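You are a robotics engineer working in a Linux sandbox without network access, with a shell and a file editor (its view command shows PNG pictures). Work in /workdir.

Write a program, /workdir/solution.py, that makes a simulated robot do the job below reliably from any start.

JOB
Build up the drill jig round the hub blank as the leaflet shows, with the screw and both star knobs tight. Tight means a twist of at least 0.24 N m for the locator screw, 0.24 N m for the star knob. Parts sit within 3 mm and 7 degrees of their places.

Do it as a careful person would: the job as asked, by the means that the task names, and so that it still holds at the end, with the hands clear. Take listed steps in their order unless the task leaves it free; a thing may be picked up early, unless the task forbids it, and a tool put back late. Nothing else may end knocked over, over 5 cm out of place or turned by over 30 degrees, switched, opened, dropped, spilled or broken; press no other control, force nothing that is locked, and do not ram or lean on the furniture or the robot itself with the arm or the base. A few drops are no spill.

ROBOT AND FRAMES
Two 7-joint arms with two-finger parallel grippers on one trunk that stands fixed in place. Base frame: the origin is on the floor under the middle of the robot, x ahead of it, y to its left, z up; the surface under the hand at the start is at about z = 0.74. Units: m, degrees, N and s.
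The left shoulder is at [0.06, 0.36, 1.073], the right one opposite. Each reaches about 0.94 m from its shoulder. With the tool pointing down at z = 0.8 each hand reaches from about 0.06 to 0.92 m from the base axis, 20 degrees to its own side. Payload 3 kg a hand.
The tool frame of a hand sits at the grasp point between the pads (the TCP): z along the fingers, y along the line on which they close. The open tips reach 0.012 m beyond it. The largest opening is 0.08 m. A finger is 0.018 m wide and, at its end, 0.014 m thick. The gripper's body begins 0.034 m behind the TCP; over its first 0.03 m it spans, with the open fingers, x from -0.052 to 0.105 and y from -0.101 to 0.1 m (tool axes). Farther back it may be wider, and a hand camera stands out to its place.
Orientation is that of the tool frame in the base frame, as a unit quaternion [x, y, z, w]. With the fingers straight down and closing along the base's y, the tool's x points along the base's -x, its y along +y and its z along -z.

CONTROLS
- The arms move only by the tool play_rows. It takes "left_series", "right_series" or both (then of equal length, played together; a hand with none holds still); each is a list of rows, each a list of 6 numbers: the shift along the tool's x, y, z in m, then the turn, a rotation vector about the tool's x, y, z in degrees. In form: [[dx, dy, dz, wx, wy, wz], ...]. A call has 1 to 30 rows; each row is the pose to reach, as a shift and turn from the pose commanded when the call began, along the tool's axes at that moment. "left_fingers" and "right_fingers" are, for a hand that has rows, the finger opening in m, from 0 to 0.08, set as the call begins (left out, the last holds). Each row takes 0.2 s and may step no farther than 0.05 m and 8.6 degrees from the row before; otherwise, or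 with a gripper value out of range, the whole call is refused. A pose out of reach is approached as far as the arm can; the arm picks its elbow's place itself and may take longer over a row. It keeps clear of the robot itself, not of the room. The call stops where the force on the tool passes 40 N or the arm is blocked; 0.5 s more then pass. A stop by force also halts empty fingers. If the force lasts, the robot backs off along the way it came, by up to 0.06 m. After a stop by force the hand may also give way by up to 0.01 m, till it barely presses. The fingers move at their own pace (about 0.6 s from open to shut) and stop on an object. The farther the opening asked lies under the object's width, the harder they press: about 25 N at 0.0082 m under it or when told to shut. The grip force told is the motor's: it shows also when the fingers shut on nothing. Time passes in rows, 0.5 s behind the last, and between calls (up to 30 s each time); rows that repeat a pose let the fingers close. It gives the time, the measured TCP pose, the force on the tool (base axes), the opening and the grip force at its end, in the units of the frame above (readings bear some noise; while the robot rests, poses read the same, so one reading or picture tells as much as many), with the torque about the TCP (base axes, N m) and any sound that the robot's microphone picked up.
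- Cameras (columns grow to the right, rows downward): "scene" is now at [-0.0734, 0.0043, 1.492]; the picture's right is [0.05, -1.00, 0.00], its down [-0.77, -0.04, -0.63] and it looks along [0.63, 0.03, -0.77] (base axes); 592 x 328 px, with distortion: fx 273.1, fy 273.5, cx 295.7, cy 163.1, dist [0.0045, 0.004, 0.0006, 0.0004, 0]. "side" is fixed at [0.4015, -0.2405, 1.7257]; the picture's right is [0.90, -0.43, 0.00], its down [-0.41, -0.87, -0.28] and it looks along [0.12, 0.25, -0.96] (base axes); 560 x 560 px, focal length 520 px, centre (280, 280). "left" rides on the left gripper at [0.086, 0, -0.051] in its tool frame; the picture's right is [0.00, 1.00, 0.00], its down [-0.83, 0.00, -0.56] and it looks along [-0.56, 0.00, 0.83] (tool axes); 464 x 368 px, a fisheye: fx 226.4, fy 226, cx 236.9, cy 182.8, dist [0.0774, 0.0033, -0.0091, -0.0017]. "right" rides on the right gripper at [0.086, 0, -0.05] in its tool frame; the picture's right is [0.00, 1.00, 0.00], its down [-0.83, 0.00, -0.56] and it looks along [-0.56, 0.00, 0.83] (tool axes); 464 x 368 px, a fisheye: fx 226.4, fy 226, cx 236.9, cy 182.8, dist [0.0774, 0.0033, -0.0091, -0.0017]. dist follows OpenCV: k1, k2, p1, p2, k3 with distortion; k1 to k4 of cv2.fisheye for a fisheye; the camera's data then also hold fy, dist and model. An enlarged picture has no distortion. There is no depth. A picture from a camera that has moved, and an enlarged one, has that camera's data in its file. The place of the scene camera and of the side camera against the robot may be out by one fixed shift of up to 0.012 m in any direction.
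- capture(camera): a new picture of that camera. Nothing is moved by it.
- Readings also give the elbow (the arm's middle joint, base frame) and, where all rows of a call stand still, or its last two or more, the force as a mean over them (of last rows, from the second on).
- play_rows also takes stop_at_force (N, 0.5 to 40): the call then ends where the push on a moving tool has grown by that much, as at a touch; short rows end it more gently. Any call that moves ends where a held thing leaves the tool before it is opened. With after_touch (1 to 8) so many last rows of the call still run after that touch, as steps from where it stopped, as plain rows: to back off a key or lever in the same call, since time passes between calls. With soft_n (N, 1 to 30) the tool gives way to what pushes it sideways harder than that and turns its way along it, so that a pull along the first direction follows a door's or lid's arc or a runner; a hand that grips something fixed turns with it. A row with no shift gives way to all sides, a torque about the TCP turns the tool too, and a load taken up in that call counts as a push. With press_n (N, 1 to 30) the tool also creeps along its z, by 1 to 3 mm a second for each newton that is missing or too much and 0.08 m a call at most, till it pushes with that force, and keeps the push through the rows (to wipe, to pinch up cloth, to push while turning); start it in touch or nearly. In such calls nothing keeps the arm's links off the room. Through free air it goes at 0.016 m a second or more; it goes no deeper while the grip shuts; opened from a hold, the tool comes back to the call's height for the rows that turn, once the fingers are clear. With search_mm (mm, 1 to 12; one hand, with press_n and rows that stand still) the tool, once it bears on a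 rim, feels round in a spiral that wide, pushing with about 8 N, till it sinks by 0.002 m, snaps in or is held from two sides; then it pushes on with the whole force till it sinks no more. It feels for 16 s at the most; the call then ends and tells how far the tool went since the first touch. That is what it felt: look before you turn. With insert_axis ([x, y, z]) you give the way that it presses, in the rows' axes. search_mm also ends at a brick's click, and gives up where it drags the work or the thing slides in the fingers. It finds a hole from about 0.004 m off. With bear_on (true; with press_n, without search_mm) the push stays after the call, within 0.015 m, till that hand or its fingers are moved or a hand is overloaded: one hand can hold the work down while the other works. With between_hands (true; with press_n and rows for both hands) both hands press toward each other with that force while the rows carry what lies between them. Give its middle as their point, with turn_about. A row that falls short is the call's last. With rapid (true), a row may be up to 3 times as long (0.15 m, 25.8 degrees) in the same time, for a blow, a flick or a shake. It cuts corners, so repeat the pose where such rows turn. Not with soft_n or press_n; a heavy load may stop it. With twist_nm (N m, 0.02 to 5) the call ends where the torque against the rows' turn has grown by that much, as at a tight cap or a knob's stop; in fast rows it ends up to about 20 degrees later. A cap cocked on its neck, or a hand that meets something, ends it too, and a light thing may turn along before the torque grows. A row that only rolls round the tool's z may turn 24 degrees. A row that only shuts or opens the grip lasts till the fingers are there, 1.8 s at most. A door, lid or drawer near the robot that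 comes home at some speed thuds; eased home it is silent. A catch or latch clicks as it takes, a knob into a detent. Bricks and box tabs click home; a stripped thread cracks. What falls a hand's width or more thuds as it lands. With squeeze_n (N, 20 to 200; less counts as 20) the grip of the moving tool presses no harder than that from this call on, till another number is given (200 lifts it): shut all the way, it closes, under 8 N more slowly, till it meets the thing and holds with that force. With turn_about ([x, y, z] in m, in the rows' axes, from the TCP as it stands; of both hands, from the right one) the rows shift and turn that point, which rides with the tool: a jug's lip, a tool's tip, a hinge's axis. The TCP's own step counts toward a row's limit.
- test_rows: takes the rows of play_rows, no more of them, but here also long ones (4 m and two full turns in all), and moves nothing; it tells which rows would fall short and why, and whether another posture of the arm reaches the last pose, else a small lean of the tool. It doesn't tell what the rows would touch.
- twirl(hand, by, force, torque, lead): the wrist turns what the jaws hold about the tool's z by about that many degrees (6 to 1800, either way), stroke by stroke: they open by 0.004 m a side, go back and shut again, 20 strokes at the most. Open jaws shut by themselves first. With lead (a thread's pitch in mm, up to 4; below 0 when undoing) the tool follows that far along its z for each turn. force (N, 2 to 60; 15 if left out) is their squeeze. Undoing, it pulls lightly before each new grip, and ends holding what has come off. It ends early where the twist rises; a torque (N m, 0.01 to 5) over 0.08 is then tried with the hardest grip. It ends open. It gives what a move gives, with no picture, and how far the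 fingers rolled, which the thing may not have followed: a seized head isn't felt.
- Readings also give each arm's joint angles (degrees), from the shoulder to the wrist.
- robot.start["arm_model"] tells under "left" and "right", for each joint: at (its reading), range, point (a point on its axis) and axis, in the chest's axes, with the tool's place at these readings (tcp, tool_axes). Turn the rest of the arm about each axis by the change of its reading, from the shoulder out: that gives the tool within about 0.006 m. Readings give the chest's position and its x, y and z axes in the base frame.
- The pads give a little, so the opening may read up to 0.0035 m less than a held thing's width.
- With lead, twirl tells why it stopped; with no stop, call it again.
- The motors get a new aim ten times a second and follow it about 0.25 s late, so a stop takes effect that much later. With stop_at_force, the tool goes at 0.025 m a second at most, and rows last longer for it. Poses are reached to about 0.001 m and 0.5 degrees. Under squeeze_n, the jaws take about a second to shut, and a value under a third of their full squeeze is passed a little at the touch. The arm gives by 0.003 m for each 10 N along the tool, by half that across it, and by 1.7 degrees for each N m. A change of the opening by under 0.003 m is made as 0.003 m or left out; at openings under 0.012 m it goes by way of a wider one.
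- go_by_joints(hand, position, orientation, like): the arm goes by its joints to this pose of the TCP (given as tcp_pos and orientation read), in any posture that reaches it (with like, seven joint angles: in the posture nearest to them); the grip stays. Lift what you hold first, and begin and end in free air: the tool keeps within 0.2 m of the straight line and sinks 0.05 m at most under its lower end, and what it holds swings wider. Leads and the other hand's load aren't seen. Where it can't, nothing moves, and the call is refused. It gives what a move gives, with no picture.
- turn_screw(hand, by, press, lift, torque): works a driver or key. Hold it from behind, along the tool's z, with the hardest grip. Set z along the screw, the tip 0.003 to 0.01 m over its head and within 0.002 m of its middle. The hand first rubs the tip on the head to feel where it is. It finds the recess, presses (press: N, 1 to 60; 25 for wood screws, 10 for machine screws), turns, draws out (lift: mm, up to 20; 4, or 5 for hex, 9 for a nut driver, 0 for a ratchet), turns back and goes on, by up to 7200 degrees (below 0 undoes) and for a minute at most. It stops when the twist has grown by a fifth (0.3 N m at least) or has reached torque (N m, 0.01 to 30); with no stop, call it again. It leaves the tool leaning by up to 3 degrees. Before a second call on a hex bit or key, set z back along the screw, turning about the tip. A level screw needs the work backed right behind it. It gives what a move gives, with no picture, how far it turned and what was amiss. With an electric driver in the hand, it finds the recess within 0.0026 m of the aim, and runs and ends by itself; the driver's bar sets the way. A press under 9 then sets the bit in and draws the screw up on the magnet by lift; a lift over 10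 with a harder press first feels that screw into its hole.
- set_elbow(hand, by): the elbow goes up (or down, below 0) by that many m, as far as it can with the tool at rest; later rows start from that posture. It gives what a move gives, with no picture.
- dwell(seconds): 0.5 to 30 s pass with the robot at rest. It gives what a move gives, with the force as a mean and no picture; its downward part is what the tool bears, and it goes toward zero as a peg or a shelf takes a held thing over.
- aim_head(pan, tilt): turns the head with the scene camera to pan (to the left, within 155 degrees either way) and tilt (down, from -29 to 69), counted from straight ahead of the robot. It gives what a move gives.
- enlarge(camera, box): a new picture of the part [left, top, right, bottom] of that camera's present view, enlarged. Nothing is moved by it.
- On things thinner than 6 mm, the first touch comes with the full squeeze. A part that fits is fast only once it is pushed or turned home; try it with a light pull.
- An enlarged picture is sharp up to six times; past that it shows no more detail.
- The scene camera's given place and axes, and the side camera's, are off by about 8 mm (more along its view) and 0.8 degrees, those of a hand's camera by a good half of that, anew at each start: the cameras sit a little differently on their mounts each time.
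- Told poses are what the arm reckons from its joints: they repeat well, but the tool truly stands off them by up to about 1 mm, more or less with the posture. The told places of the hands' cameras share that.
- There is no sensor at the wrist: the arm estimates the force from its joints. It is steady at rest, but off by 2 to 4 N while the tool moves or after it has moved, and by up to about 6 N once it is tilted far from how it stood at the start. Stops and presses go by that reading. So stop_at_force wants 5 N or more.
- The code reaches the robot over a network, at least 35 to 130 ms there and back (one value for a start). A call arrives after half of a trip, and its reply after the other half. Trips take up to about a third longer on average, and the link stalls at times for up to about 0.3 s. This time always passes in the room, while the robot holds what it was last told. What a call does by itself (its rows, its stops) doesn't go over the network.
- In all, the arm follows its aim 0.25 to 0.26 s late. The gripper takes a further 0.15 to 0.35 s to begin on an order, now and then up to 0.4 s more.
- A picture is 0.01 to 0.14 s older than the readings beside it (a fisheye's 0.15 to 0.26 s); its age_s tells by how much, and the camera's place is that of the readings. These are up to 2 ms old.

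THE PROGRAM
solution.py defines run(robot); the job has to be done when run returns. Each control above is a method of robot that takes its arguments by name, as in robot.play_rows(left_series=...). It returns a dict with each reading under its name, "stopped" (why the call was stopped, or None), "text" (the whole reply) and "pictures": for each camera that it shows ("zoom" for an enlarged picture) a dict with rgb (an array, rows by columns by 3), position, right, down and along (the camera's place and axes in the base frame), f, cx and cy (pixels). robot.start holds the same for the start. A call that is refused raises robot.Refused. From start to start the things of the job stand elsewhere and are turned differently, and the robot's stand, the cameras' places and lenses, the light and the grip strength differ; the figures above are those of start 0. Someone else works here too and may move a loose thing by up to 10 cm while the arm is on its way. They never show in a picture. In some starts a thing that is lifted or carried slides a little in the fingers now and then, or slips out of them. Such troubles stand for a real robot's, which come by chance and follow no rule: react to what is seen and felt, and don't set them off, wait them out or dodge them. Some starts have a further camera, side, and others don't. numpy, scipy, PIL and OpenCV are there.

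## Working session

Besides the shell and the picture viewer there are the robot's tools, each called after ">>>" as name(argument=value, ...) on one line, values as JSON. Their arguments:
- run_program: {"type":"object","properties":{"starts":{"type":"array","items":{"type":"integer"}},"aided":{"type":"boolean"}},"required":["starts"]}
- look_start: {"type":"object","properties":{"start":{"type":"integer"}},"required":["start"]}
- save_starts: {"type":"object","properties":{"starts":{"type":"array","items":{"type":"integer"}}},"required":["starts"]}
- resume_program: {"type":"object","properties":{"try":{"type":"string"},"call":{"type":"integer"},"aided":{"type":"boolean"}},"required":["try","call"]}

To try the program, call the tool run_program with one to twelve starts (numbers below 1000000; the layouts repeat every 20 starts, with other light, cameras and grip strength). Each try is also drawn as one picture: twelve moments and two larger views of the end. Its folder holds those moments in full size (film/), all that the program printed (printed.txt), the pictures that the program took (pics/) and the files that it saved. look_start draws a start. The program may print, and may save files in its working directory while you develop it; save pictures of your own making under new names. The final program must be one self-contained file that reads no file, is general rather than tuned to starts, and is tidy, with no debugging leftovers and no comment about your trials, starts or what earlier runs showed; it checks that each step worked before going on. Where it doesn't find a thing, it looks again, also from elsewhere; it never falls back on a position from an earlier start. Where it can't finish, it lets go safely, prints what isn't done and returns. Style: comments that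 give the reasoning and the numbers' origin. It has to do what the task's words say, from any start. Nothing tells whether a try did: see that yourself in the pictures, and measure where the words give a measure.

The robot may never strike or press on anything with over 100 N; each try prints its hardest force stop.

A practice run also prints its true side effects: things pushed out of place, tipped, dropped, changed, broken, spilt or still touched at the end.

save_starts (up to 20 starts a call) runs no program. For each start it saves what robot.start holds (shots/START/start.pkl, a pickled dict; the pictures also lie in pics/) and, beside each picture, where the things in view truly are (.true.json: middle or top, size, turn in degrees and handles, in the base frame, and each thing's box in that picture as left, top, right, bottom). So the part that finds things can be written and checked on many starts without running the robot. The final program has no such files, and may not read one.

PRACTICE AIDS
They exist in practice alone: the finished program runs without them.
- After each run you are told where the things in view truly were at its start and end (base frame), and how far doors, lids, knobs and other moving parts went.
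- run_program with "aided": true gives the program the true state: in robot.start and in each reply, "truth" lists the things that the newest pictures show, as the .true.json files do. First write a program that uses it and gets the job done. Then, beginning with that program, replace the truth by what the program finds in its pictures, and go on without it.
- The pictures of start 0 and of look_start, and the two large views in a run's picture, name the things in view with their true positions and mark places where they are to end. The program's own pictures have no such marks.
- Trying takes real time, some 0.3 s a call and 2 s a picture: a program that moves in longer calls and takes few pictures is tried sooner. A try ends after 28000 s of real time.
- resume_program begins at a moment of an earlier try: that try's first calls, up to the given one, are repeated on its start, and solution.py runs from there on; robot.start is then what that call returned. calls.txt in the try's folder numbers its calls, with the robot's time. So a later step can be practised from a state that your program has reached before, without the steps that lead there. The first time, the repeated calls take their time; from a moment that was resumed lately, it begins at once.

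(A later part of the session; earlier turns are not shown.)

```bash
cd /workdir; cat src/30_vision.py
```

```text
# ---------------------------------------------------------------------------
# Pictures, and fitting shapes to their edges
# ---------------------------------------------------------------------------

def sample(image, pixels):
    """Bilinear values of an image at pixels of any array shape; zero outside it."""
    flat = pixels.reshape(-1, 2).astype(np.float32)
    padded = np.resize(flat, (-(-len(flat) // 512), 512, 2))  # remap wants a modest width
    values = cv2.remap(image, padded, None, cv2.INTER_LINEAR)
    return values.reshape(padded.shape[0] * 512, -1)[:len(flat)].reshape(*pixels.shape[:-1], -1)


class Lens:
    """The geometry of one picture: a pinhole, or a fisheye by OpenCV's model."""

    def __init__(self, picture, pose):
        self.pose = pose
        self.focal = np.array([picture["f"], picture.get("fy", picture["f"])])
        self.centre = np.array([picture["cx"], picture["cy"]])
        self.size = np.array(picture["rgb"].shape[1::-1])
        self.bend = picture["dist"] if picture.get("model") == "fisheye" else None

    def project(self, points):
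        local = self.pose.into(points)
        if self.bend is None:
            return local[..., :2] / np.maximum(local[..., 2:], 1e-3) * self.focal + self.centre
        angle = np.arctan2(length(local[..., :2]), local[..., 2])
        bent = angle * np.polyval([*self.bend[::-1], 1], angle ** 2)
        return unit(local[..., :2]) * bent[..., None] * self.focal + self.centre

    def inside(self, pixels, margin=2):
        return ((pixels > margin) & (pixels < self.size - 1 - margin)).all(-1)

    def on_level(self, pixels, height):
        """Where the rays of an enlarged picture's pixels meet a level plane."""
        rays = np.c_[(np.reshape(pixels, (-1, 2)) - self.centre) / self.focal, np.ones(np.size(pixels) // 2)]
        rays = rays @ self.pose.axes.T
        return self.pose.pos + rays * (height - self.pose.pos[2]) / np.minimum(rays[:, 2:], -0.3)

    def pixel_size(self, point):
        return length(point - self.pose.pos) / self.focal[0]


class Area:
    """A rectangle of the bench, cut into square cells."""

    def __init__(self, low, high, cell):
        self.low, self.cell = np.array(low[:2]), cell
        self.shape = tuple(np.ceil((np.array(high[:2]) - self.low) / cell).astype(int))

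    def place(self, cells, height):
        cells = np.asarray(cells)
        return np.concatenate([self.low + cells * self.cell, np.broadcast_to(height, cells.shape[:-1])[..., None]], -1)

    def points(self, height):
        return self.place(np.moveaxis(np.indices(self.shape), 0, -1), height)

    def cells(self, points):
        cells = np.round((points[:, :2] - self.low) / self.cell).astype(int)
        return tuple(cells[((cells >= 0) & (cells < self.shape)).all(1)].T)


def told_camera(picture):
    axes = np.column_stack([picture["right"], picture["down"], picture["along"]])
    return Pose(picture["position"], Rotation.from_matrix(axes).as_matrix())


class View(Lens):
    """A hand camera's picture, with the camera's calibrated pose and the hand's pose and opening."""

    def __init__(self, picture, side, mount, tool, opening):
        self.side, self.told = side, told_camera(picture)
        super().__init__(picture, self.told @ mount)
        self.rgb, self.tool, self.opening = picture["rgb"], tool, opening
        self.blockers = []  # (shape, pose) of things known to stand in the picture
        # In the logarithm, edges on black parts count like those on bright ones.
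        self.shade = np.log(self.rgb.astype(np.float32) + 20)
        self.fields = {}

    @cached_property
    def colours(self):
        """Warmth, greenness and lightness of each pixel against the bench top's, as logarithms.

        The colour cast changes from picture to picture. The bench top serves as
        the reference because it is the bluest large surface in sight.
        """
        logs = np.log(cv2.GaussianBlur(self.rgb.astype(np.float32), (0, 0), 1.2) + 8)
        colours = logs @ np.array([[1, -0.5, 1 / 3], [0, 1, 1 / 3], [-1, -0.5, 1 / 3]], np.float32)
        some = colours[::4, ::4].reshape(-1, 3)
        bench = some[abs(some[:, 0] - np.percentile(some[:, 0], 12)) < 0.08]
        return colours - np.median(bench, 0)

    @cached_property
    def fine_slopes(self):
        return self.slopes(1.0)

    def slopes(self, blur):
        smooth = cv2.GaussianBlur(self.shade, (0, 0), blur)
        return [cv2.Sobel(smooth, -1, *order, scale=blur / 8) for order in ((1, 0), (0, 1))]

    def from_above(self, image, area, height):
        """The image as it lies on a level plane, in the cells of an Area."""
        points = area.points(height)
        return sample(image, self.project(points)), self.shows(points.reshape(-1, 3)).reshape(area.shape)

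    def edge_field(self, blur):
        """Per pixel the edge's doubled direction as a vector, whose length saturates at 1.

        Doubling makes dark-to-bright and bright-to-dark the same, as shiny
        parts need, and lets clutter average out to zero.
        """
        blur = float(np.clip(2 ** (round(2 * np.log2(blur)) / 2), 0.7, 8))
        if blur not in self.fields:
            across, down = self.slopes(max(0.7, blur * 0.6))
            field = np.stack([(across ** 2 - down ** 2).mean(2), 2 * (across * down).mean(2)], 2)
            field /= length(field)[..., None] + 0.03 ** 2  # half value: a step of 8 % in brightness
            self.fields[blur] = cv2.GaussianBlur(field, (0, 0), blur * 0.5)
        return self.fields[blur]

    def shows(self, points, own=None):
        """Which points lie in the picture, hidden neither by the fingers nor by another shape."""
        seen = self.inside(self.project(points))
        for shape, pose in self.blockers:
            if shape is not own:
                seen &= ~shape.hides(pose.into(points), pose.into(self.pose.pos))
        local, eye = self.tool.into(points), self.tool.into(self.pose.pos)
        for low, high in hand_boxes(self.opening)[:7]:
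            seen &= ~behind_box(local, eye, low - 0.5 * MM, high + 0.5 * MM)
        return seen

    def outline(self, shape, pose):
        """The shape's visible edge points (base frame), their pixels and their normals there."""
        points, tangents = shape.edges(pose.into(self.pose.pos))
        points, tangents = pose.out(points), tangents @ pose.axes.T
        seen = self.shows(points, shape)
        points, tangents = points[seen], tangents[seen]
        pixels = self.project(points)
        along = unit(self.project(points + 0.1 * MM * tangents) - pixels)
        return points, pixels, along[:, ::-1] * [1, -1]


def agreement(views, shape, pose, shifts, slack):
    """How well the shape's edges match the views (0 to 1) at each shift, within `slack`."""
    total, count = np.zeros(len(shifts)), 0
    for view in views:
        points, _, normals = view.outline(shape, pose)
        if len(points):
            field = view.edge_field(slack / view.pixel_size(pose.pos))
            found = sample(field, view.project(points + shifts[:, None]))
            wanted = np.c_[normals[:, 0] ** 2 - normals[:, 1] ** 2, 2 * normals.prod(1)]
            total += (found * wanted).sum((1, 2))
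            count += len(points)
    return total / max(count, 30)


def match(views, shape, pose, slack=0.3 * MM):
    return agreement(views, shape, pose, np.zeros((1, 3)), slack)[0]


def search(views, shape, poses, shifts, slack):
    """The best of the poses, each tried at all shifts."""
    scores = np.array([agreement(views, shape, pose, shifts, slack) for pose in poses])
    which, where = np.unravel_index(scores.argmax(), scores.shape)
    return poses[which].moved(shifts[where])


def edge_gaps(view, shape, pose, reach):
    """Looks across each edge of the shape for the picture's edge.

    Gives the points, the direction in which each one's move shows in the
    picture, how far it has to move that way, and a weight.
    """
    points, pixels, normals = view.outline(shape, pose)
    if not len(points):
        return points, points, np.zeros(0), np.zeros(0)
    span = max(reach / view.pixel_size(pose.pos), 1.5)
    offsets = steps(1.5 * span, 0.5)
    spots = pixels[:, None] + offsets[:, None] * normals[:, None]
    across, down = (sample(slope, spots) for slope in view.fine_slopes)
    strength = length(across * normals[:, None, :1] + down * normals[:, None, 1:])
    peak = np.zeros_like(strength, bool)
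    peak[:, 1:-1] = (strength[:, 1:-1] >= strength[:, :-2]) & (strength[:, 1:-1] > strength[:, 2:])
    merit = peak * strength / (strength + 0.1) * np.exp(-0.5 * (offsets / span) ** 2)
    rows, best = np.arange(len(points)), np.clip(merit.argmax(1), 1, len(offsets) - 2)
    before, at, after = (strength[rows, best + k] for k in (-1, 0, 1))
    gap = offsets[best] + 0.25 * np.clip((before - after) / (before - 2 * at + after - 1e-9), -1, 1)
    # Pixels along the normal for a metre along each of the base's axes.
    rate = np.stack([((view.project(points + 0.1 * MM * axis) - pixels) * normals).sum(1)
                     for axis in np.eye(3)], 1) / (0.1 * MM)
    weight = peak[rows, best] * at ** 2 / (at ** 2 + 0.04 ** 2)
    return points, unit(rate), gap / length(rate), weight


def robust_step(design, gaps, weights, prior, drift, scale):
    """Least squares that discounts gaps over `scale`; `prior` holds the unknowns' deviations.

    Neighbouring edge points err together, so each counts as good to 0.5 mm only.
    """
    step = np.zeros(design.shape[1])
    for _ in range(6):
        trust = weights / (1 + ((gaps - design @ step) / scale) ** 2) / (0.5 * MM) ** 2
        step = np.linalg.solve((design.T * trust) @ design + np.diag(prior ** -2.0),
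                               (design.T * trust) @ gaps - drift / prior ** 2)
    return step


def deviations(shift, rise, tilt, yaw):
    return np.r_[shift, shift, rise, np.radians([tilt, tilt, yaw])]


def refine(views, shape, pose, prior, reach=1.2 * MM):
    """Shifts the shape, and turns it about its grip point, until its edges lie on the pictures' edges."""
    drift, pivot = np.zeros(6), Pose(UP * shape.grip)
    for span in np.geomspace(reach, 0.35 * MM, 5):
        found = [edge_gaps(view, shape, pose, span) for view in views]
        points, ways, gaps, weights = (np.concatenate(column) for column in zip(*found))
        design = np.c_[ways, np.cross(points - pose.out(pivot.pos), ways)]
        step = robust_step(design, gaps, weights, prior, drift, span / 2)
        pose, drift = (pose @ pivot).nudged(step) @ pivot.inverse(), drift + step
    return pose


def locate(views, shape, pose, reach, prior, yaws=(0,), plane=np.eye(3)):
    """Finds a shape whose place is known to within `reach` in a plane; gives its pose and its match."""
    step = np.clip(reach / 6, 0.5 * MM, 4 * MM)
    poses = [pose.spun(yaw, UP * shape.blob_height) for yaw in yaws]
    pose = search(views, shape, poses, grid(steps(reach, step), steps(reach, step), [0]) @ plane.T, step)
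    pose = refine(views, shape, pose, prior, max(step, 1.2 * MM))
    return pose, match(views, shape, pose)


def fit_mount(views, fits, jig):
    """The camera's offset on its mount, and the jig's pose, from the jig as fitted in each view alone."""
    marks = np.array([*BASE.holes, *(stud + UP * BASE.height for stud in BASE.studs)])
    seen = [view.project(fit.out(marks)) for view, fit in zip(views, fits)]
    prior = np.r_[[5 * MM] * 3, np.radians([0.5] * 3), deviations(0.02, 0.02, 0.4, 10)]

    def unpack(values):
        return Pose(np.zeros(3)).nudged(values[:6]), jig.nudged(values[6:])

    def errors(values):
        mount, pose = unpack(values)
        gaps = []
        for view, pixels in zip(views, seen):
            view.pose = view.told @ mount
            gaps.append((view.project(pose.out(marks)) - pixels) * view.pixel_size(pose.pos))
        return np.r_[np.ravel(gaps) / (0.3 * MM), values / prior]

    best = least_squares(errors, np.zeros(12), x_scale=prior, loss="soft_l1").x
    return *unpack(best), np.sqrt(np.mean(errors(best)[:-12] ** 2)) * 0.3 * MM


def hand_boxes(opening):
    """The hand as boxes (low corner, high corner) in the tool frame: fingers first, then the rest."""
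    half = opening / 2 / MM
    boxes = []
    for width, inner, outer, back, front in ((9, 0.5, 14, -7, 12), (10, 5, 20, -16, -7),
                                             (10.5, 6, 27, -34, -16)):
        boxes += [((-width, half + inner, back), (width, half + outer, front)),
                  ((-width, -half - outer, back), (width, -half - inner, front))]
    boxes += [((-23, -101, -100), (23, 101, -34)),  # body
              ((-52, -17, -100), (-23, 17, -48)),  # the small box on its back
              ((23, -17, -100), (106, 17, -48)),  # camera and its arm
              ((-48, -105, -300), (48, 105, -100))]  # wrist, with its handle and cable
    return np.array(boxes) * MM
```

```bash
cd /workdir; cat src/40_arm.py
```

```text
# ---------------------------------------------------------------------------
# One arm with its gripper and camera
# ---------------------------------------------------------------------------

class Trouble(Exception):
    """A step did not work as planned."""


def hand_axes(yaw, lean=np.zeros(3)):
    """The tool's axes: pointing down, turned by `yaw`, then leant by a level rotation vector."""
    return turn(lean) @ spin(yaw) @ DOWN


class Arm:
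    def __init__(self, robot, side):
        self.robot, self.side = robot, side
        self.sign = 1 if side == "left" else -1
        self.model = robot.start["arm_model"][side]
        self.shoulder = np.add(robot.start["chest position"], self.model["point"][0])
        self.parking = Pose([0.35, self.sign * 0.5, 1.05], DOWN)  # clear of the work and of the other arm
        self.read(robot.start)
        self.aim = self.pose  # rows count from the pose last commanded
        self.held = None  # a Thing, with its pose in the tool frame
        self.rest = None  # how that thing lay
        self.lens_picture = robot.start["pictures"][side]
        self.told_mount = self.pose.inverse() @ told_camera(self.lens_picture)
        self.mount = Pose(np.zeros(3))  # the true camera in the frame of the told one

    def read(self, reply):
        self.pose = Pose(reply[self.side + "_tcp_pos"],
                         Rotation.from_quat(reply[self.side + "_orientation"]).as_matrix())
        self.opening = reply[self.side + "_width"]
        self.force = np.array(reply[self.side + "_force"])
        self.joints = np.array(reply[self.side + "_joint angles"])
        return reply

    def middle_yaw(self, pos):
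        """The yaw at which the last joint (-209 to 119 degrees) is in the middle of its range."""
        return heading(pos - self.shoulder) - self.sign * 45

    def spare_reach(self, tool):
        """How much farther the elbow could stretch at this pose.

        The wrist's centre lies 0.21 behind the TCP and 0.088 beside the tool's
        axis, and gets at most 0.719 away from the shoulder.
        """
        shoulder = tool.into(self.shoulder) + [0, 0, 0.21]
        return 0.719 - np.hypot(length(shoulder[:2]) - 0.088, shoulder[2])

    def within_reach(self, tool):
        """The pose, drawn towards the shoulder as far as it has to be."""
        lacking = max(20 * MM - self.spare_reach(tool), 0)
        return tool.moved(lacking * unit((self.shoulder - tool.pos) * [1, 1, 0]))

    @property
    def parked(self):
        return self.aim.matches(self.parking, 20 * MM, 10)

    def coordinates(self, pose):
        """Place, lean and yaw. Going straight in these never winds the wrist through its stop."""
        lean = swing(-UP, pose.axis)
        middle = self.middle_yaw(pose.pos)
        yaw = heading((lean.T @ pose.axes @ DOWN)[:, 0])
        return np.r_[pose.pos, turn_vector(lean), middle + wrap(yaw - middle)]

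    def rows(self, poses):
        return [[*self.aim.into(pose.pos).tolist(), *turn_vector(self.aim.axes.T @ pose.axes).tolist()]
                for pose in poses]

    def play(self, poses, fingers=None, **options):
        options[self.side + "_series"] = self.rows(poses)
        if fingers is not None:
            options[self.side + "_fingers"] = float(np.clip(fingers, 0, 0.08))
        reply = self.read(self.robot.play_rows(**options))
        # The robot does not tell its commanded pose, and stops and feeling moves change it. So the
        # reckoned one is drawn towards the measured one: gently while the gap is no more than the
        # joints' sticking (under 1 mm and half a degree), else all the way.
        shift = self.pose.pos - poses[-1].pos
        twist = turn_vector(self.pose.axes @ poses[-1].axes.T)
        self.aim = poses[-1].nudged(np.r_[shift * (1 if length(shift) > MM else 0.35),
                                          np.radians(twist) * (1 if length(twist) > 0.6 else 0.35)])
        return reply

    def work(self, control, **options):
        """Runs one of the robot's own routines, which leaves the hand where it ends."""
        reply = self.read(control(hand=self.side, **options))
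        self.aim = self.pose
        return reply

    def path(self, start, goal, stride):
        """Rows from start to goal that speed up and slow down over two rows each."""
        first, change = self.coordinates(start), self.coordinates(goal) - self.coordinates(start)
        upright = max(length(first[3:6]), length(first[3:6] + change[3:6])) < 1
        if upright and length(change[:3]) < MM:
            turning = abs(change[6]) / 20  # a pure roll may take 24 degrees a row, any other turn 8.6
        else:
            turning = (length(change[3:6]) + abs(change[6])) / 8.2
        need = max(length(change[:3]) / stride, turning)
        paces = np.ones(max(1, int(np.ceil(need))))
        if length(change[:3]) > 20 * MM and stride > 10 * MM:
            paces = np.r_[0.4, paces[1:], 0.45, 0.15]
        places = first + np.cumsum(paces / paces.sum())[:, None] * change
        return [Pose(place[:3], hand_axes(place[6], place[3:6])) for place in places]

    def go(self, *goals, stride=0.048, rest=0, fingers=None, **options):
        """Moves through the goals; gives why the move was stopped, or None."""
        poses = []
        for goal in goals:
            start = poses[-1] if poses else self.aim
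            if goal is goals[-1] and not poses or not start.matches(goal):
                poses += self.path(start, goal, stride)
        poses += poses[-1:] * rest
        while poses:
            # A call takes 30 rows, and a rotation vector is unique below half a turn only.
            near = [length(turn_vector(self.aim.axes.T @ pose.axes)) < 150 for pose in poses[:30]]
            count = (near + [False]).index(False)
            stopped = self.play(poses[:count], fingers, **options)["stopped"]
            if stopped or not self.pose.matches(poses[count - 1], 8 * MM, 4):
                return stopped or "the pose is out of reach"
            poses, fingers = poses[count:], None
        return None

    def move(self, *goals, **options):
        """A move through free air."""
        stopped = self.go(*goals, **options)
        if stopped:
            raise Trouble(f"the {self.side} arm was stopped: {stopped}")

    def gap_to(self, goal):
        return length(self.pose.pos - goal.pos)

    def settle(self, goal):
        """A short move, repeated until the joints' sticking has left less than 0.4 mm sideways."""
        for _ in range(3):
            self.move(goal, stride=2 * MM, rest=1)
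            if length((self.pose.pos - goal.pos)[:2]) < 0.4 * MM:
                return

    def search(self):
        """Has the robot feel round for the hole that the held thing has just missed."""
        self.play([self.aim] * 2, press_n=10, search_mm=3)
        self.aim = self.pose

    def grip(self, opening):
        self.play([self.aim], fingers=opening)

    def seize(self, part, width):
        """Shuts the fingers on a part that stands between them."""
        hold = self.pose.inverse() @ part.pose
        hold.pos[1] = 0  # the pads centre it
        self.grip(0)
        self.held, self.rest = Thing(part.shape, hold), part.rest
        if not -3.5 * MM < self.opening - width < 2 * MM:  # the pads give by up to 3.5 mm
            self.let_go()
            raise Trouble(f"the fingers did not close on the {part.shape.name}")

    def holds(self):
        return self.opening > 2.5 * MM

    def check_hold(self):
        if not self.holds():
            raise Trouble(f"the {self.held.shape.name} has slipped out of the fingers")

    def let_go(self):
        self.grip(self.held.shape.opening)
        self.held = None

    def tool_for(self, pose):
        """The tool's pose that brings the held thing to this one."""
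        return pose @ self.held.pose.inverse()

    def see_held(self):
        """Measures the held thing again, as it may have slid down or turned between the pads."""
        self.check_hold()
        shape, hold = self.held
        views = [self.look(self.pose.out(self.held.middle), max(2 * shape.radius, shape.height) + 40 * MM)]
        fits = []
        # One view cannot tell a shift along its ray, so a freer fit has to match clearly better.
        for slide, sway, handicap in ((0, 0, 0), (7 * MM, 0, 0.05), (7 * MM, 24, 0.2)):
            poses = [self.pose @ Pose(np.zeros(3), turn([0, pitch, 0])) @ hold for pitch in steps(sway, 3)]
            pose = search(views, shape, poses, -(steps(slide, 0.5 * MM) + 0.8 * slide)[:, None] * UP, 0.6 * MM)
            pose = refine(views, shape, pose, deviations(0.5 * MM, 0.5 * MM + slide / 7, shape.sway + sway / 12, 2))
            fits.append((match(views, shape, pose) - handicap, pose))
        pose = self.pose.inverse() @ max(fits, key=lambda fit: fit[0])[1]
        if pose.axis @ hold.axis > np.cos(np.radians(1.5)):  # too little to be sure of: only its foot counts
            pose = Pose(pose.pos, swing(pose.axis, hold.axis) @ pose.axes)
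        self.held.pose = pose

    def look(self, point, span):
        """An enlarged picture, `span` wide at the point."""
        lens = Lens(self.lens_picture, self.pose @ self.told_mount @ self.mount)
        half = np.clip(span / 2 / lens.pixel_size(point), 36, 180)  # 36: it is sharp up to six times
        centre = np.clip(lens.project(np.array(point)), half, lens.size - half)
        return self.enlarge(np.r_[centre - half, centre + half].round().astype(int).tolist())

    def enlarge(self, box):
        picture = self.robot.enlarge(camera=self.side, box=box)["pictures"]["zoom"]
        return View(picture, self.side, self.mount, self.pose, self.opening)
```

```bash
cd /workdir; cat src/50_bench.py
```

```text
# ---------------------------------------------------------------------------
# What is where on the bench
# ---------------------------------------------------------------------------

# Ranges of warmth, greenness and lightness against the bench top (see View.colours).
PAINTS = {
    "bench": ((-0.1, -0.06, -1.2), (0.06, 0.06, 0.6)),
    "steel": ((0.09, -0.06, -0.25), (0.36, 0.07, 9)),
    "black": ((0.04, -0.1, -9), (0.36, 0.04, -0.2)),
    "blue": ((-9, -0.1, -9), (-0.18, 0.1, 9)),
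    "brass": ((0.5, 0.15, -9), (9, 9, 9)),
    "red": ((0.5, -9, -9), (9, -0.18, 9)),
    "yellow": ((0.8, 0.3, -9), (9, 9, 9)),
    "green": ((-9, 0.12, -9), (0.5, 9, 9)),
    "wood": ((0.45, -0.1, -9), (1.4, 0.22, 9)),
}


def painted(colours, paint):
    low, high = PAINTS[paint]
    return ((colours > low) & (colours < high)).all(-1)


def blobs(views, paint, height, smallest, largest):
    """Places, at this height, of the patches of a paint whose width lies between the bounds."""
    places = []
    for view in views:
        mask = cv2.morphologyEx(painted(view.colours, paint).astype(np.uint8), cv2.MORPH_OPEN, np.ones((3, 3)))
        _, _, stats, centres = cv2.connectedComponentsWithStats(mask)
        for stat, place in zip(stats[1:], view.on_level(centres[1:], TABLE + height)):
            width = np.sqrt(stat[cv2.CC_STAT_AREA] * 4 / np.pi) * view.pixel_size(place)
            if smallest < width < largest and all(length(place - other) > smallest / 2 for other in places):
                places.append(place)
    return places


def paint_share(views, shape, pose):
    """How much of what the views show of the shape's top has its paint."""
    points = pose.out(shape.skin())
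    hits = [painted(sample(view.colours, view.project(points)), shape.paint)[view.shows(points, shape)]
            for view in views]
    return np.concatenate(hits).sum() / max(sum(map(len, hits)), 10)


class Thing:
    """A shape at the place where it was last seen or put."""

    def __init__(self, shape, pose):
        self.shape, self.pose = shape, pose

    def __iter__(self):
        return iter((self.shape, self.pose))

    @property
    def middle(self):
        return self.pose.out(UP * self.shape.height / 2)

    @property
    def rest(self):
        """That of its shape's resting poses which comes nearest."""
        return min(self.shape.rests, key=lambda rest: abs(rest.tilt - self.pose.tilt))

    def skin(self):
        return self.pose.out(self.shape.skin())

    def gap_to(self, point):
        """How far the point is from the thing, seen from above."""
        return length((self.skin() - point)[:, :2]).min()


def nearest_views(views, pose, shape):
    """Up to four views of the place, all by one arm: the two arms disagree by up to 3 mm."""
    views = [view for view in views if view.shows(pose.out([UP * shape.height / 2, UP * shape.height])).all()]
    views.sort(key=lambda view: view.pixel_size(pose.pos))
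    return max(([view for view in views[:5] if view.side == side][:4] for side in ("left", "right")), key=len)


def sightings(views, shape, rest, wanted):
    """The wanted places at which the shape seems to rest in this way, as (score, Thing)."""
    found, height = [], rest.out(UP * shape.blob_height)[2]
    for place in filter(wanted, blobs(views, shape.paint, height, 0.8 * shape.radius, 4.5 * shape.radius)):
        pose = rest.moved([*place[:2], TABLE])
        seeing = nearest_views(views, pose, shape)
        if seeing and paint_share(seeing, shape, pose) > 0.1:
            pose = locate(seeing, shape, pose, 12 * MM, deviations(5 * MM, 2 * MM, 0.01, 10), shape.looks(rest))[0]
            score = match(seeing, shape, pose, 0.7 * MM) * min(1, paint_share(seeing, shape, pose) / 0.6)
            found.append((score, Thing(shape, pose)))
    return found


def identify(views, missing, known, inside):
    """Finds the missing shapes: the best sightings that no other thing explains."""
    def vacant(place):
        return inside(place) and all(thing.gap_to(place) > 6 * MM for thing in [*known, *found])

    found, missing = [], list(missing)
    # Large things go first, since their bores and knobs look like small parts.
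    for large in (True, False):
        options = []
        # What does not plainly stand upright may have fallen over.
        for rests, least in ((slice(1), 0.5), (slice(1, None), 0.27)):
            options += [option for shape in dict.fromkeys(missing) if (shape.radius > 30 * MM) == large
                        for rest in shape.rests[rests] for option in sightings(views, shape, rest, vacant)]
            for score, thing in sorted(options, key=lambda option: -option[0]):
                if score > least and thing.shape in missing and vacant(thing.middle):
                    found.append(thing)
                    missing.remove(thing.shape)
    return found


class Bench:
    """A map of the bare bench top, and of the room that the things left unnamed may take up."""

    def __init__(self, views, middle, things):
        self.area = area = Area(middle - [0.45, 0.55, 0], middle + [0.3, 0.5, 0], 4 * MM)
        bare = wood = looks = 0
        for view in views:
            colours, seen = view.from_above(view.colours, area, TABLE)
            bare, wood = bare + (painted(colours, "bench") & seen), wood + (painted(colours, "wood") & seen)
            looks = looks + seen
        # Taller things hide the bench beside them in most views, so a third of the votes is enough.
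        bare, wood = bare > 0.3 * looks, ndimage.binary_opening(wood > 0.5 * looks, np.ones((3, 3)))
        beside = np.broadcast_to(bare.mean(0) < 0.1, area.shape)  # beyond the bench's side edge
        floor = ~np.maximum.accumulate(ndimage.binary_opening(bare), 0) & ~beside  # before its front edge
        named = self.footprints(thing for thing in things if thing.shape is not KEY) & ~wood
        taken = ndimage.binary_opening(~(bare | floor | named) | beside, np.ones((4, 4)))
        self.bare = ~taken & ~floor
        # The wooden tray is 15 mm high and the tallest block 40 mm. What reaches farther than 60 mm
        # from the bare bench is a neighbour's place, or a leaflet that leans back by 21 degrees or more.
        remote = ndimage.distance_transform_edt(taken) * area.cell > 60 * MM
        heights = np.where(remote, 0.15, np.where(wood, 15 * MM, 41 * MM) * (taken & ~beside))
        labels = ndimage.label(ndimage.binary_opening(taken & ~wood & ~beside, np.ones((3, 3))))[0]
        leaflets = np.isin(labels, labels[remote]) & (labels > 0)
        ramps = np.cumsum(leaflets, 0) * area.cell / np.tan(np.radians(21))
        heights[leaflets] = np.minimum(ramps[leaflets], 0.27)
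        self.tops = area.points(TABLE + heights)[heights > 0]

    def footprints(self, things):
        covered = np.zeros(self.area.shape, bool)
        for thing in things:
            covered[self.area.cells(thing.skin())] = True
        return ndimage.binary_dilation(covered, np.ones((5, 5)))

    def free_spots(self, things, wanted):
        """Among the wanted places, those with the most bare bench round them."""
        room = ndimage.distance_transform_edt(self.bare & ~self.footprints(things))[::5, ::5]
        places = self.area.points(TABLE)[::5, ::5]
        room = np.minimum(room * wanted(places) * self.area.cell, 0.1)
        places = places[room >= 0.8 * room.max()]
        return places[::-(-len(places) // 10)]  # ten at most

    def rule_out(self, place):
        self.bare &= length((self.area.points(TABLE) - place)[..., :2]) > 30 * MM
```

```bash
cd /workdir; sed -n 1,290p src/60_job.py
```

```text
# ---------------------------------------------------------------------------
# The leaflet's steps, and the ways to take hold of a part
# ---------------------------------------------------------------------------

TRAVEL = TABLE + 0.245  # at this TCP height the hand's body passes over the 0.27 high leaflet
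WIDE_VIEW = [100, 0, 374, 274]  # the part of a hand camera's picture that shows the bench below it
TIGHT = 0.45  # N m: the 0.24 asked for, plus the 0.2 by which the wrist's torque reading may be off


class Step(Thing):
    """A part in its seat, which is given in the frame of the jig's base or of the key's block.

    `host` is the step whose part guides it in, `entry` how far over its seat it first meets
    that part, and `thread` how far over its seat it has to be turned from, by `lead` mm a turn.
    """

    def __init__(self, shape, place=(0, 0), height=0, host=None, entry=0, thread=0, lead=0):
        self.shape, self.seat, self.host = shape, Pose([*place[:2], height * MM]), host
        self.entry, self.thread, self.lead = entry * MM, thread * MM, lead
        self.ground, self.frame = host.ground if host else self, None
        self.yaws = shape.seat_yaws
        self.begun = False

    @property
    def pose(self):
        return self.ground.frame @ self.seat

    @pose.setter
    def pose(self, seen):
        self.ground.frame = Pose(seen.pos, spin(seen.yaw)) @ self.seat.inverse()


def leaflet_steps():
    """The steps in the leaflet's order; the heights (mm) were measured by touch."""
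    base, middle = Step(BASE), (0, 0)
    locator = Step(LOCATOR, middle, 17, base, entry=3)
    plate = Step(PLATE, middle, 62, base, entry=24.4)
    return [base, locator,
            Step(SCREW, middle, 8.7, locator, entry=35.3, thread=6.3, lead=1.25),
            *(Step(BUTTON, hole, 11, base, entry=9) for hole in BASE.holes),
            Step(HUB, middle, 29.5, base, entry=14.5),
            *(Step(SLEEVE, stud, 20, base, entry=66.4) for stud in BASE.studs),
            plate,
            *(Step(KNOB, stud, 74, plate, entry=12.4, thread=11, lead=1.5) for stud in BASE.studs),
            *(Step(LARGE_BUSH, hole, 62, plate, entry=12) for hole in PLATE.large_holes),
            *(Step(SMALL_BUSH, hole, 62, plate, entry=12) for hole in PLATE.small_holes)]


def grasp(shape, yaw, pitch=0):
    """The tool in an upright part's frame; pitched, it stays higher by what its tips' corners dip."""
    angle = np.radians(pitch)
    dip = (12 * np.cos(angle) + 9 * abs(np.sin(angle)) - 12) * MM
    return Pose(UP * (shape.grip + dip), hand_axes(yaw) @ turn([0, pitch, 0]))


def grasps(part, pitch):
    """The tool's poses, in the part's frame, for taking it as it rests with the hand pitched so."""
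    shape, rest = part.shape, part.rest
    if not rest.tilt:
        return [grasp(shape, yaw, pitch) for yaw in shape.grip_yaws] if pitch in shape.pitches else []
    # A fallen part is taken by its stem, with the pads ending just short of its usual grip.
    tools, pad = [], grid([-9, 9], [0], [-7, 12]) * MM
    body = np.vstack([grid(*box.T) for box in hand_boxes(0)[6:]])
    for yaw in range(0, 360, 10) if rest.tilt > 150 else (90, -90):
        axes = hand_axes(yaw) @ turn([0, pitch, 0])
        tool = Pose(rest.out(UP * (shape.stem_end - (pad @ axes.T @ rest.axis).max())), axes)
        # Where the tips would come within 1.5 mm of the bench, the hand stays higher.
        lacking = max(1.5 * MM - tool.out(pad)[:, 2].min(), 0)
        tool = tool.moved(lacking * rest.axes[:, 1] / max(rest.axes[2, 1], 0.5))
        if tool.out(body)[:, 2].min() > 3 * MM:
            tools.append(rest.inverse() @ tool)
    return tools


def ready(hold):
    """Whether a part is held straight from its top, as fitting it needs."""
    return hold.tilt > 174


def passable(hold):
    """Whether a part is held by its stem with its top clear of the hand's body and camera."""
    return hold.tilt < 96 and hold.axis[0] < 0.1


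def clearance(tool, opening, points):
    """The least gap between the points and the hand on its way along its axis to this pose."""
    local = tool.into(points)
    local = local[(local[:, 2] < 11.5 * MM) & (length(local[:, :2]) < 0.13), None]
    low, high = hand_boxes(opening).transpose(1, 0, 2)
    gaps = np.maximum(low - local, local - high)
    gaps[..., 2] = local[..., 2] - high[:, 2]
    return gaps.max(2).min(initial=1.0)


def blind(tool, points):
    """Whether points stand between the TCP and the hand's camera, 86 mm beside and 51 mm behind it."""
    x, y, z = tool.into(points).T
    return ((abs(y) < 10 * MM) & (0 < x) & (x < 86 * MM) & (z < 5 * MM - 0.6 * x)).any()


def backed_off(tool, distance):
    """Back along the tool's axis, but straight up where it leans only to right a held part."""
    return tool.moved(distance * (UP if tool.tilt > 174 else -tool.axis))


def overhead(tool):
    """The pose at travelling height from which the hand comes straight to this one."""
    return backed_off(tool, max(TRAVEL - tool.pos[2], 0) / max(-tool.axis[2], 0.5))


# ---------------------------------------------------------------------------
# The job
# ---------------------------------------------------------------------------

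class Job:
    def __init__(self, robot):
        self.robot = robot
        self.arms = [Arm(robot, "left"), Arm(robot, "right")]
        self.steps = leaflet_steps()
        self.base, self.done = self.steps[0], self.steps[:1]  # the base is there from the start
        self.rack = Step(KEY, host=Step(BLOCK), entry=37)
        self.rack.yaws = (0,)  # the key goes back the way it stood
        self.bench = None
        self.loose = []  # the key and the parts that are not yet built in
        self.stale = True  # whether the bench has to be surveyed again
        self.surveys = 0
        self.bumps = []  # poses of the tool at which something went wrong

    # -- Moving about -------------------------------------------------------

    def other(self, arm):
        return self.arms[arm is self.arms[0]]

    def park(self, arm):
        if not arm.parked:
            arm.move(overhead(arm.aim), arm.parking)

    def travel(self, arm, goal, fingers=None):
        """Up, across and down to the goal, with the other arm out of the way."""
        self.park(self.other(arm))
        arm.move(overhead(arm.aim), overhead(goal), goal, rest=1, fingers=fingers)

    def obstacles(self, things, place):
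        points = np.vstack([self.bench.tops, *(thing.skin() for thing in things)])
        return points[length((points - place)[:, :2]) < 0.22]

    def cost(self, arm, tool, opening, points):
        """How awkward a pose is; one unit counts like a millimetre less room for the hand."""
        wrist = abs(arm.coordinates(tool)[6] - arm.middle_yaw(tool.pos))
        spare = min(arm.spare_reach(tool), arm.spare_reach(overhead(tool)))
        if wrist > 150 or spare < 10 * MM:
            return np.inf
        bumps = sum(tool.matches(bump, 30 * MM, 35) for bump in self.bumps)
        tight = max(10 - clearance(tool, opening, points) / MM, 0)
        return tight + max(tight - 6, 0) + wrist / 60 + max(3 - spare / 0.03, 0) + 15 * bumps

    # -- Looking round ------------------------------------------------------

    def find_jig(self):
        """Finds the base by its green recess, then calibrates both hand cameras on it."""
        arm = self.arms[0]
        for lookout in ((0.55, 0.03), (0.55, -0.12), (0.55, 0.2), (0.68, 0.03), (0.45, 0.03)):
            self.travel(arm, Pose([*lookout, 1.05], DOWN))
            views = [arm.enlarge(WIDE_VIEW)]
            fits = [locate(views, BASE, Pose([*place[:2], TABLE]), 9 * MM, deviations(5 * MM, 8 * MM, 0.3, 4),
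                           steps(90, 4) + half_turn)
                    for place in blobs(views, "green", 18 * MM, 10 * MM, 35 * MM) for half_turn in (0, 180)]
            pose, fit = max(fits, key=lambda option: option[1], default=(None, 0))
            if fit > 0.45:
                self.base.pose = pose
                if all(self.calibrate(each) for each in self.arms[::-1]):
                    return
        raise Trouble("the jig's base was not found")

    def calibrate(self, arm):
        """Views the base from six sides, which tells how the camera really sits on the hand."""
        base, views, fits = self.base.pose, [], []
        for yaw, back, height, lean in ((20, 0.04, 0.15, 0), (-60, 0.04, 0.15, 0), (-150, 0.04, 0.15, 0),
                                        (-90, 0, 0.17, -20), (-90, 0.02, 0.17, 22), (-30, 0, 0.22, 0)):
            axes = hand_axes(arm.sign * yaw)
            goal = arm.within_reach(Pose(base.pos + UP * height - back * axes[:, 0], axes @ turn([0, lean, 0])))
            if views:
                arm.move(goal, rest=1)
            else:
                self.travel(arm, goal)
            views.append(arm.look(base.pos + UP * 0.03, 0.22))
            fits.append(locate(views[-1:], BASE, base, 20 * MM, deviations(10 * MM, 8 * MM, 0.5, 3))[0])
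        mount, base, error = fit_mount(views, fits, base)
        if error < 0.7 * MM:
            arm.mount, self.base.pose = mount, base
        return error < 0.7 * MM

    def on_bench(self, place):
        """Whether a place belongs to this job's stretch of the bench, not to a neighbour's."""
        ahead, left, _ = place - self.base.pose.pos
        return -0.35 < ahead < 0.27 and -0.48 < left < 0.4

    def survey(self):
        """Pictures the whole bench, each time from other places, and finds what is not yet built in."""
        middle = self.base.pose.pos + level(0.03, 137 * self.surveys) * (self.surveys > 0)
        self.surveys += 1
        views = []
        for arm in sorted(self.arms, key=lambda arm: abs(arm.aim.pos[1])):
            near, far = (0.02, 0.21) if arm.sign > 0 else (-0.14, -0.33)
            for ahead, left in ((0.05, near), (0.05, far), (-0.09, far), (-0.09, near), (-0.23, near), (-0.23, far)):
                self.travel(arm, arm.within_reach(overhead(Pose(middle + [ahead, left, 0], DOWN))), fingers=0.08)
                views.append(arm.enlarge(WIDE_VIEW))
        missing = [KEY] + [step.shape for step in self.steps if step not in self.done]
        self.loose, self.stale = identify(views, missing, self.done, self.on_bench), False
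        if self.bench is None:
            self.bench = Bench(views, self.base.pose.pos, self.done + self.loose)

    def see_host(self, views, host, reach):
        """Brings the jig's or the block's pose up to date from the part that the next one goes into."""
        pose, fit = locate(views, host.shape, host.pose, reach, deviations(3 * MM, 2 * MM, 0.2, 0.5))
        if fit > 0.25:
            host.pose = pose
        return fit > 0.25

    def find_again(self, arm, ground):
        """Seeks the base or the block from higher up, as far round as someone may have pushed it."""
        arm.move(overhead(arm.aim), rest=1)
        pose, fit = locate([arm.look(ground.middle, 0.4)], ground.shape, ground.pose, 0.11,
                           deviations(5 * MM, MM, 0.01, 5), steps(45, 5))
        if fit > 0.35:
            ground.pose = pose

    # -- Picking up and setting down ----------------------------------------

    def can_fit(self, arm, shape):
        """Whether the arm reaches the seat that the next part of this shape goes to."""
        step = next((step for step in self.steps[len(self.done):] if step.shape is shape), self.base)
        return arm.spare_reach(overhead(Pose(step.pose.pos, DOWN))) > 15 * MM

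    def best_grasp(self, part, built):
        """The least awkward way to take a part, as (cost, arm, the tool in the part's frame)."""
        points = self.obstacles([thing for thing in built + self.loose if thing is not part], part.pose.pos)
        options = [(np.inf, None, None)]
        for pitch in Shape.pitches:
            if min(option[0] for option in options) < 4:
                break
            for arm, tool in itertools.product(self.arms, grasps(part, pitch)):
                hold, goal = tool.inverse(), part.pose @ tool
                # Unless it can be fitted or handed over like this, it has to be set down and taken again.
                direct = ready(hold) and self.can_fit(arm, part.shape) or passable(hold)
                cost = self.cost(arm, goal, part.shape.opening, points) + 2 * blind(goal, points)
                options.append((cost + 4 * (not direct) + abs(pitch) / 10, arm, tool))
        return min(options, key=lambda option: option[0])

    def look_closely(self, arm, part):
        """Sees just where and how the part rests; gives the view, or None if it rests otherwise than thought."""
        shape, rest = part.shape, part.rest
        views = [arm.look(part.middle, max(2 * shape.radius, shape.height * bool(rest.tilt)) + 44 * MM)]
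        spot = part.pose.out(UP * shape.blob_height) - rest.out(UP * shape.blob_height)
        options = []
        for other in shape.rests:
            pose = part.pose if other is rest else other.moved(spot)
            pose, fit = locate(views, shape, pose, 9 * MM, deviations(5 * MM, 0.1 * MM, 0.01, 5), shape.looks(other))
            options.append((fit - (other is not rest) * (0.03 if rest.tilt else 0.1), pose))  # parts seldom fall
        fit, pose = max(options, key=lambda option: option[0])
        if fit < 0.25:
            raise Trouble(f"the {shape.name} is not where it was")
        as_thought, part.pose = pose.matches(part.pose, 0.1, 12), pose
        return views[0] if as_thought else None

    def close_in(self, arm, part, tool, view, in_air=False):
        """From 70 mm away, where `view` was taken, brings the fingers round the part by sight, and shuts them."""
        shape, views = part.shape, [view]
        rise, tilt, plane = (3 * MM, 1, part.pose.axes) if in_air else (0.1 * MM, 0.01, np.eye(3))
        for gap, reach in ((25 * MM, 3 * MM), (0, 2 * MM)):
            goal = backed_off(part.pose @ tool, gap)
            if arm.go(goal, stride=5 * MM, rest=1, stop_at_force=10) and arm.gap_to(goal) > 2 * MM:
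                raise Trouble(f"the hand met something on its way to the {shape.name}")
            view = arm.look(part.middle, max(2 * shape.radius, shape.height * bool(part.rest.tilt)) + 30 * MM)
            pose, fit = locate([view], shape, part.pose, reach, deviations(5 * MM, rise, tilt, 5), plane=plane)
            if fit > 0.25:
                views.append(view)
                part.pose = refine(views, shape, pose, deviations(3 * MM, 3 * MM, tilt, 3))
            elif gap:  # in the last look a neighbour may hide it
                raise Trouble(f"the {shape.name} is not where it was")
        if arm.gap_to(part.pose @ tool) > 0.7 * MM:
            arm.go(part.pose @ tool, stride=MM, rest=1, stop_at_force=10)
        arm.seize(part, shape.width if in_air or not part.rest.tilt else shape.stem_width)

    def pick(self, arm, part, tool):
        """Lifts the part, unless a close look shows that it has to be taken in another way."""
        self.bumps.append(part.pose @ tool)
        self.stale = True  # both hold until the part is safely in the hand
        self.travel(arm, backed_off(part.pose @ tool, 70 * MM), fingers=part.shape.opening)
        view = self.look_closely(arm, part)
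```

```bash
cd /workdir; sed -n 290,540p src/60_job.py
```

```text
        view = self.look_closely(arm, part)
        if view:
            self.close_in(arm, part, tool, view)
            if part.shape is KEY and not part.rest.tilt:
                self.rack.pose = part.pose
            self.loose.remove(part)
        self.bumps.pop()
        self.stale = False
        if view:
            arm.move(arm.aim.raised(self.rack.entry + 5 * MM if part.shape is KEY else 12 * MM), stride=6 * MM)

    def release(self, arm):
        arm.let_go()
        arm.move(backed_off(arm.aim, 45 * MM), rest=1)

    def best_pose(self, arm, poses):
        """Of poses for the held thing at one place, the index of the one that is least awkward for the hand."""
        shape, points = arm.held.shape, self.obstacles(self.done + self.loose, poses[0].pos)
        costs = [self.cost(arm, arm.tool_for(pose), shape.opening, points) for pose in poses]
        if min(costs) == np.inf:
            raise Trouble(f"the {arm.side} arm cannot bring the {shape.name} to its place")
        return int(np.argmin(costs))

    def set_down(self, arm):
        """Sets the held part down as it lay, on a free spot where it can be taken from above."""
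        def wanted(places):
            return (places[..., 0] < base[0] + 0.03) & (length((places - arm.shoulder)[..., :2]) < 0.72)

        shape, base = arm.held.shape, self.base.pose.pos
        spot = min(self.bench.free_spots(self.done + self.loose, wanted),
                   key=lambda spot: self.best_grasp(Thing(shape, Pose(spot)), self.steps)[0])
        poses = [Pose([*spot[:2], base[2]], spin(yaw)) @ arm.rest for yaw in range(0, 360, 30)]
        if arm.rest.tilt:  # turned so that it can be taken for handing over
            poses = [pose for pose in poses if self.best_grasp(Thing(shape, pose), self.done)[0] < 4] or poses
        pose = poses[self.best_pose(arm, poses)]
        self.travel(arm, arm.tool_for(pose).raised(25 * MM))
        arm.see_held()
        goal = arm.tool_for(pose)
        arm.move(goal.raised(6 * MM), stride=8 * MM, stop_at_force=20)
        arm.go(goal.raised(-8 * MM), stride=1.5 * MM, stop_at_force=7)
        arm.check_hold()
        if arm.pose.pos[2] > goal.pos[2] + 5 * MM:
            self.bench.rule_out(spot)
            raise Trouble(f"there is no room to set the {shape.name} down")
        self.loose.append(Thing(shape, pose))
        self.release(arm)

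    def hand_over(self, giver):
        """Rights a fallen part: both hands lean towards each other, and the free one takes it by its top."""
        (shape, hold), taker = giver.held, self.other(giver)
        lean = turn([0, (hold.tilt - 180) / 2, 0])
        self.travel(giver, Pose([0.45, 0, TRAVEL], hand_axes(-90 * giver.sign) @ lean))
        giver.check_hold()
        part = Thing(shape, giver.pose @ hold)
        tool = min((grasp(shape, yaw) for yaw in shape.grip_yaws),
                   key=lambda tool: abs(taker.coordinates(part.pose @ tool)[6] + 80 * taker.sign))
        taker.move(*(backed_off(part.pose @ tool, gap) for gap in (0.2, 70 * MM)), rest=1, fingers=shape.opening)
        view = taker.look(part.middle, max(2 * shape.radius, shape.height) + 44 * MM)
        part.pose, fit = locate([view], shape, part.pose, 7 * MM, deviations(3 * MM, 3 * MM, 1, 2), plane=part.pose.axes)
        if fit < 0.25:
            raise Trouble(f"the {shape.name} is not seen in the other hand")
        self.close_in(taker, part, tool, view, in_air=True)
        taker.rest = shape.rests[0]
        self.release(giver)

    def put_away(self, arm):
        if arm.held.shape is KEY and ready(arm.held.pose):
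            self.insert(arm, self.rack)
            self.loose.append(Thing(KEY, self.rack.pose))
            self.release(arm)
        else:
            self.set_down(arm)

    def fetch(self, shape):
        """Ends with a thing of this shape held straight from its top; gives the arm."""
        for _ in range(8):
            arm = next((arm for arm in self.arms if arm.held), None)
            if arm is None:
                if self.stale or not any(part.shape is shape for part in self.loose):
                    self.survey()
                options = [(*self.best_grasp(part, self.done), part) for part in self.loose if part.shape is shape]
                cost, arm, tool, part = min(options, key=lambda option: option[0], default=[np.inf] * 4)
                if cost == np.inf:
                    self.stale = True
                    raise Trouble(f"no {shape.name} was found within reach")
                self.pick(arm, part, tool)
            elif arm.held.shape is shape and ready(arm.held.pose) and self.can_fit(arm, shape):
                return arm
            elif arm.held.shape is shape and passable(arm.held.pose):
                self.hand_over(arm)
            else:
                self.put_away(arm)
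        raise Trouble(f"the {shape.name} could not be taken by its top")

    def make_room(self):
        """Moves into the open those parts that the growing jig would shut in."""
        for arm in self.arms:
            if arm.held:
                self.set_down(arm)
        if self.stale:
            self.survey()
        for part in [part for part in self.loose if part.shape.radius < 30 * MM]:
            last = max(k for k, step in enumerate(self.steps) if step.shape is part.shape)
            later = self.best_grasp(part, self.steps[:last])[0]
            cost, arm, tool = self.best_grasp(part, self.done)
            if later > max(cost + 3, 7):
                self.pick(arm, part, tool)
                if arm.held:
                    self.set_down(arm)

    # -- Fitting the parts --------------------------------------------------

    def line_up(self, arm, step):
        """Brings the held thing over the step's seat by sight; gives the tool's pose for it there."""
        shape, views = arm.held.shape, []
        yaw = step.yaws[self.best_pose(arm, [step.pose.spun(yaw) for yaw in step.yaws])]
        for gap, around, reach in ((55 * MM, 110 * MM, 6 * MM), (8 * MM, 50 * MM, 2 * MM)):
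            goal = arm.tool_for(step.pose.spun(yaw)).raised(step.entry + gap)
            if views:
                arm.move(goal, stride=20 * MM, rest=1)
            else:
                self.travel(arm, goal)
            arm.see_held()
            views.append(arm.look(step.pose.out(UP * (step.entry + gap / 3)), 2 * shape.radius + around))
            views[-1].blockers = self.done + [Thing(shape, arm.pose @ arm.held.pose)]
            if not self.see_host(views, step.host, reach):
                self.bumps.append(arm.tool_for(step.pose.spun(yaw)))
                self.find_again(arm, step.ground)
                raise Trouble(f"the {step.host.shape.name} is not where it was")
        return arm.tool_for(step.pose.spun(yaw))

    def lower(self, arm, goal, entry):
        """Feels the held thing down to the goal from `entry` over it; gives how far it stays short."""
        arm.move(goal.raised(entry + 3 * MM), stride=2 * MM, rest=1)
        arm.settle(goal.raised(entry + 2 * MM))
        arm.go(goal.raised(-4 * MM), stride=1.5 * MM, stop_at_force=8)
        for _ in range(2):
            arm.check_hold()
            if arm.pose.pos[2] - goal.pos[2] < min(2 * MM, 0.3 * entry):
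                break
            arm.search()
        return arm.pose.pos[2] - goal.pos[2]

    def insert(self, arm, step):
        """Sets the held thing into its seat or onto its thread; gives the tool's pose for it when home."""
        goal = self.line_up(arm, step)
        step.begun = True
        # After a touch the hand gives way, so a seated part reads up to 3 mm short.
        if self.lower(arm, goal.raised(step.thread), step.entry - step.thread) > 3.2 * MM:
            arm.move(arm.aim.at_height(goal.pos[2] + step.entry + 10 * MM), stride=3 * MM)
            raise Trouble(f"the {step.shape.name} does not go into its place")
        return goal

    def screw_down(self, arm, step, goal):
        """Turns the part between the fingers down its thread; they end open."""
        torque = TIGHT if step.shape is KNOB else 0.12  # the screw is tightened with the key
        arm.held = None
        left = arm.pose.pos[2] - goal.pos[2] - 1.5 * MM
        for _ in range(6):
            reply = arm.work(self.robot.twirl, by=1800, force=20, torque=torque, lead=step.lead)
            if "torque asked for" in (reply["stopped"] or ""):
                return
            # The hand lags behind the thread, so it is brought down to where the part must be by now.
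            left = max(left - reply["fingers rolled"] / 360 * step.lead * MM, 0)
            arm.go(arm.aim.at_height(goal.pos[2] + left), stride=1.5 * MM, stop_at_force=8)
        raise Trouble(f"the {step.shape.name} does not get tight")

    def inspect(self, arm, step):
        """From just above the seat: the part that stands in or over it, or None."""
        shape = step.shape
        views = [arm.look(step.middle, 2 * shape.radius + 70 * MM)]
        views[0].blockers = self.done + [step]
        self.see_host(views, step.host, 1.5 * MM)
        poses = [step.pose.spun(yaw) for yaw in (shape.search_yaws if shape is KNOB else (0,))]
        shifts = grid(steps(MM, MM), steps(MM, MM), np.arange(0, step.entry + 3 * MM, 0.5 * MM))
        pose = refine(views, shape, search(views, shape, poses, shifts, 0.5 * MM), deviations(0.5 * MM, 2 * MM, 0.01, 5))
        return Thing(shape, pose) if match(views, shape, pose) > 0.3 else None

    def fit(self, step):
        """Puts a part in; after trouble it goes on with whatever that has left at the seat."""
        shape, part = step.shape, None
        if step.begun and not any(arm.held for arm in self.arms):
            _, arm, tool = self.best_grasp(Thing(shape, step.pose), self.done)
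            self.travel(arm, backed_off(step.pose @ tool, 45 * MM + step.entry), fingers=shape.opening)
            part = self.inspect(arm, step)
        rise = part.pose.pos[2] - step.pose.pos[2] if part else np.inf
        if rise > step.thread + 2 * MM:
            if part:
                self.loose.append(part)
                self.pick(arm, part, tool)
            arm = self.fetch(shape)
            goal = self.insert(arm, step)
        elif step.lead:
            goal = part.pose.at_height(step.pose.pos[2]) @ tool
            self.close_in(arm, part, tool, arm.look(part.middle, 2 * shape.radius + 44 * MM))
        if step.lead:
            self.screw_down(arm, step, goal)
        arm.grip(shape.opening)
        arm.held = None
        arm.move(backed_off(arm.aim, 45 * MM), rest=1)
        part = self.inspect(arm, step)
        if not part or length(part.pose.pos - step.pose.pos) > 2.2 * MM:
            self.bumps.append(arm.aim.raised(-45 * MM))
            raise Trouble(f"the {shape.name} is not seen in its seat")
        self.done.append(step)

    def tighten(self, screw):
        """Tightens the locator screw with the key."""
        head = Step(KEY, height=(screw.seat.pos[2] + SCREW.height - KEY.tip) / MM, host=screw.host)
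        arm = self.fetch(KEY)
        arm.settle(self.line_up(arm, head).raised(4 * MM))
        stopped = arm.work(self.robot.turn_screw, by=1080, press=10, lift=5, torque=TIGHT)["stopped"]
        arm.move(arm.aim.raised(15 * MM), stride=4 * MM)
        if "torque asked for" not in (stopped or ""):
            raise Trouble(f"the key has not tightened the screw: {stopped}")

    def return_key(self):
        self.put_away(self.fetch(KEY))

    # -- Keeping going ------------------------------------------------------

    def recover(self):
        """After trouble the hands draw back and go up, with whatever they still hold."""
        for arm in self.arms:
            if arm.held and not arm.holds():
                arm.held, self.stale = None, True
            if not arm.parked:
                arm.go(backed_off(arm.aim, 25 * MM), stride=5 * MM)
                arm.go(overhead(arm.aim))

    def attempt(self, action, *arguments):
        """Tries an action up to six times."""
        for tries_left in range(5, -1, -1):
            try:
                return action(*arguments)
            except (Trouble, self.robot.Refused) as trouble:
                print("trouble:", trouble)
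                self.recover()
                if not tries_left:
                    raise

    def build(self):
        self.attempt(self.find_jig)
        self.attempt(self.make_room)
        for step in self.steps[1:]:
            self.attempt(self.fit, step)
            if step.shape is SCREW:
                self.attempt(self.tighten, step)
                self.attempt(self.return_key)
        for arm in self.arms:
            self.park(arm)
```

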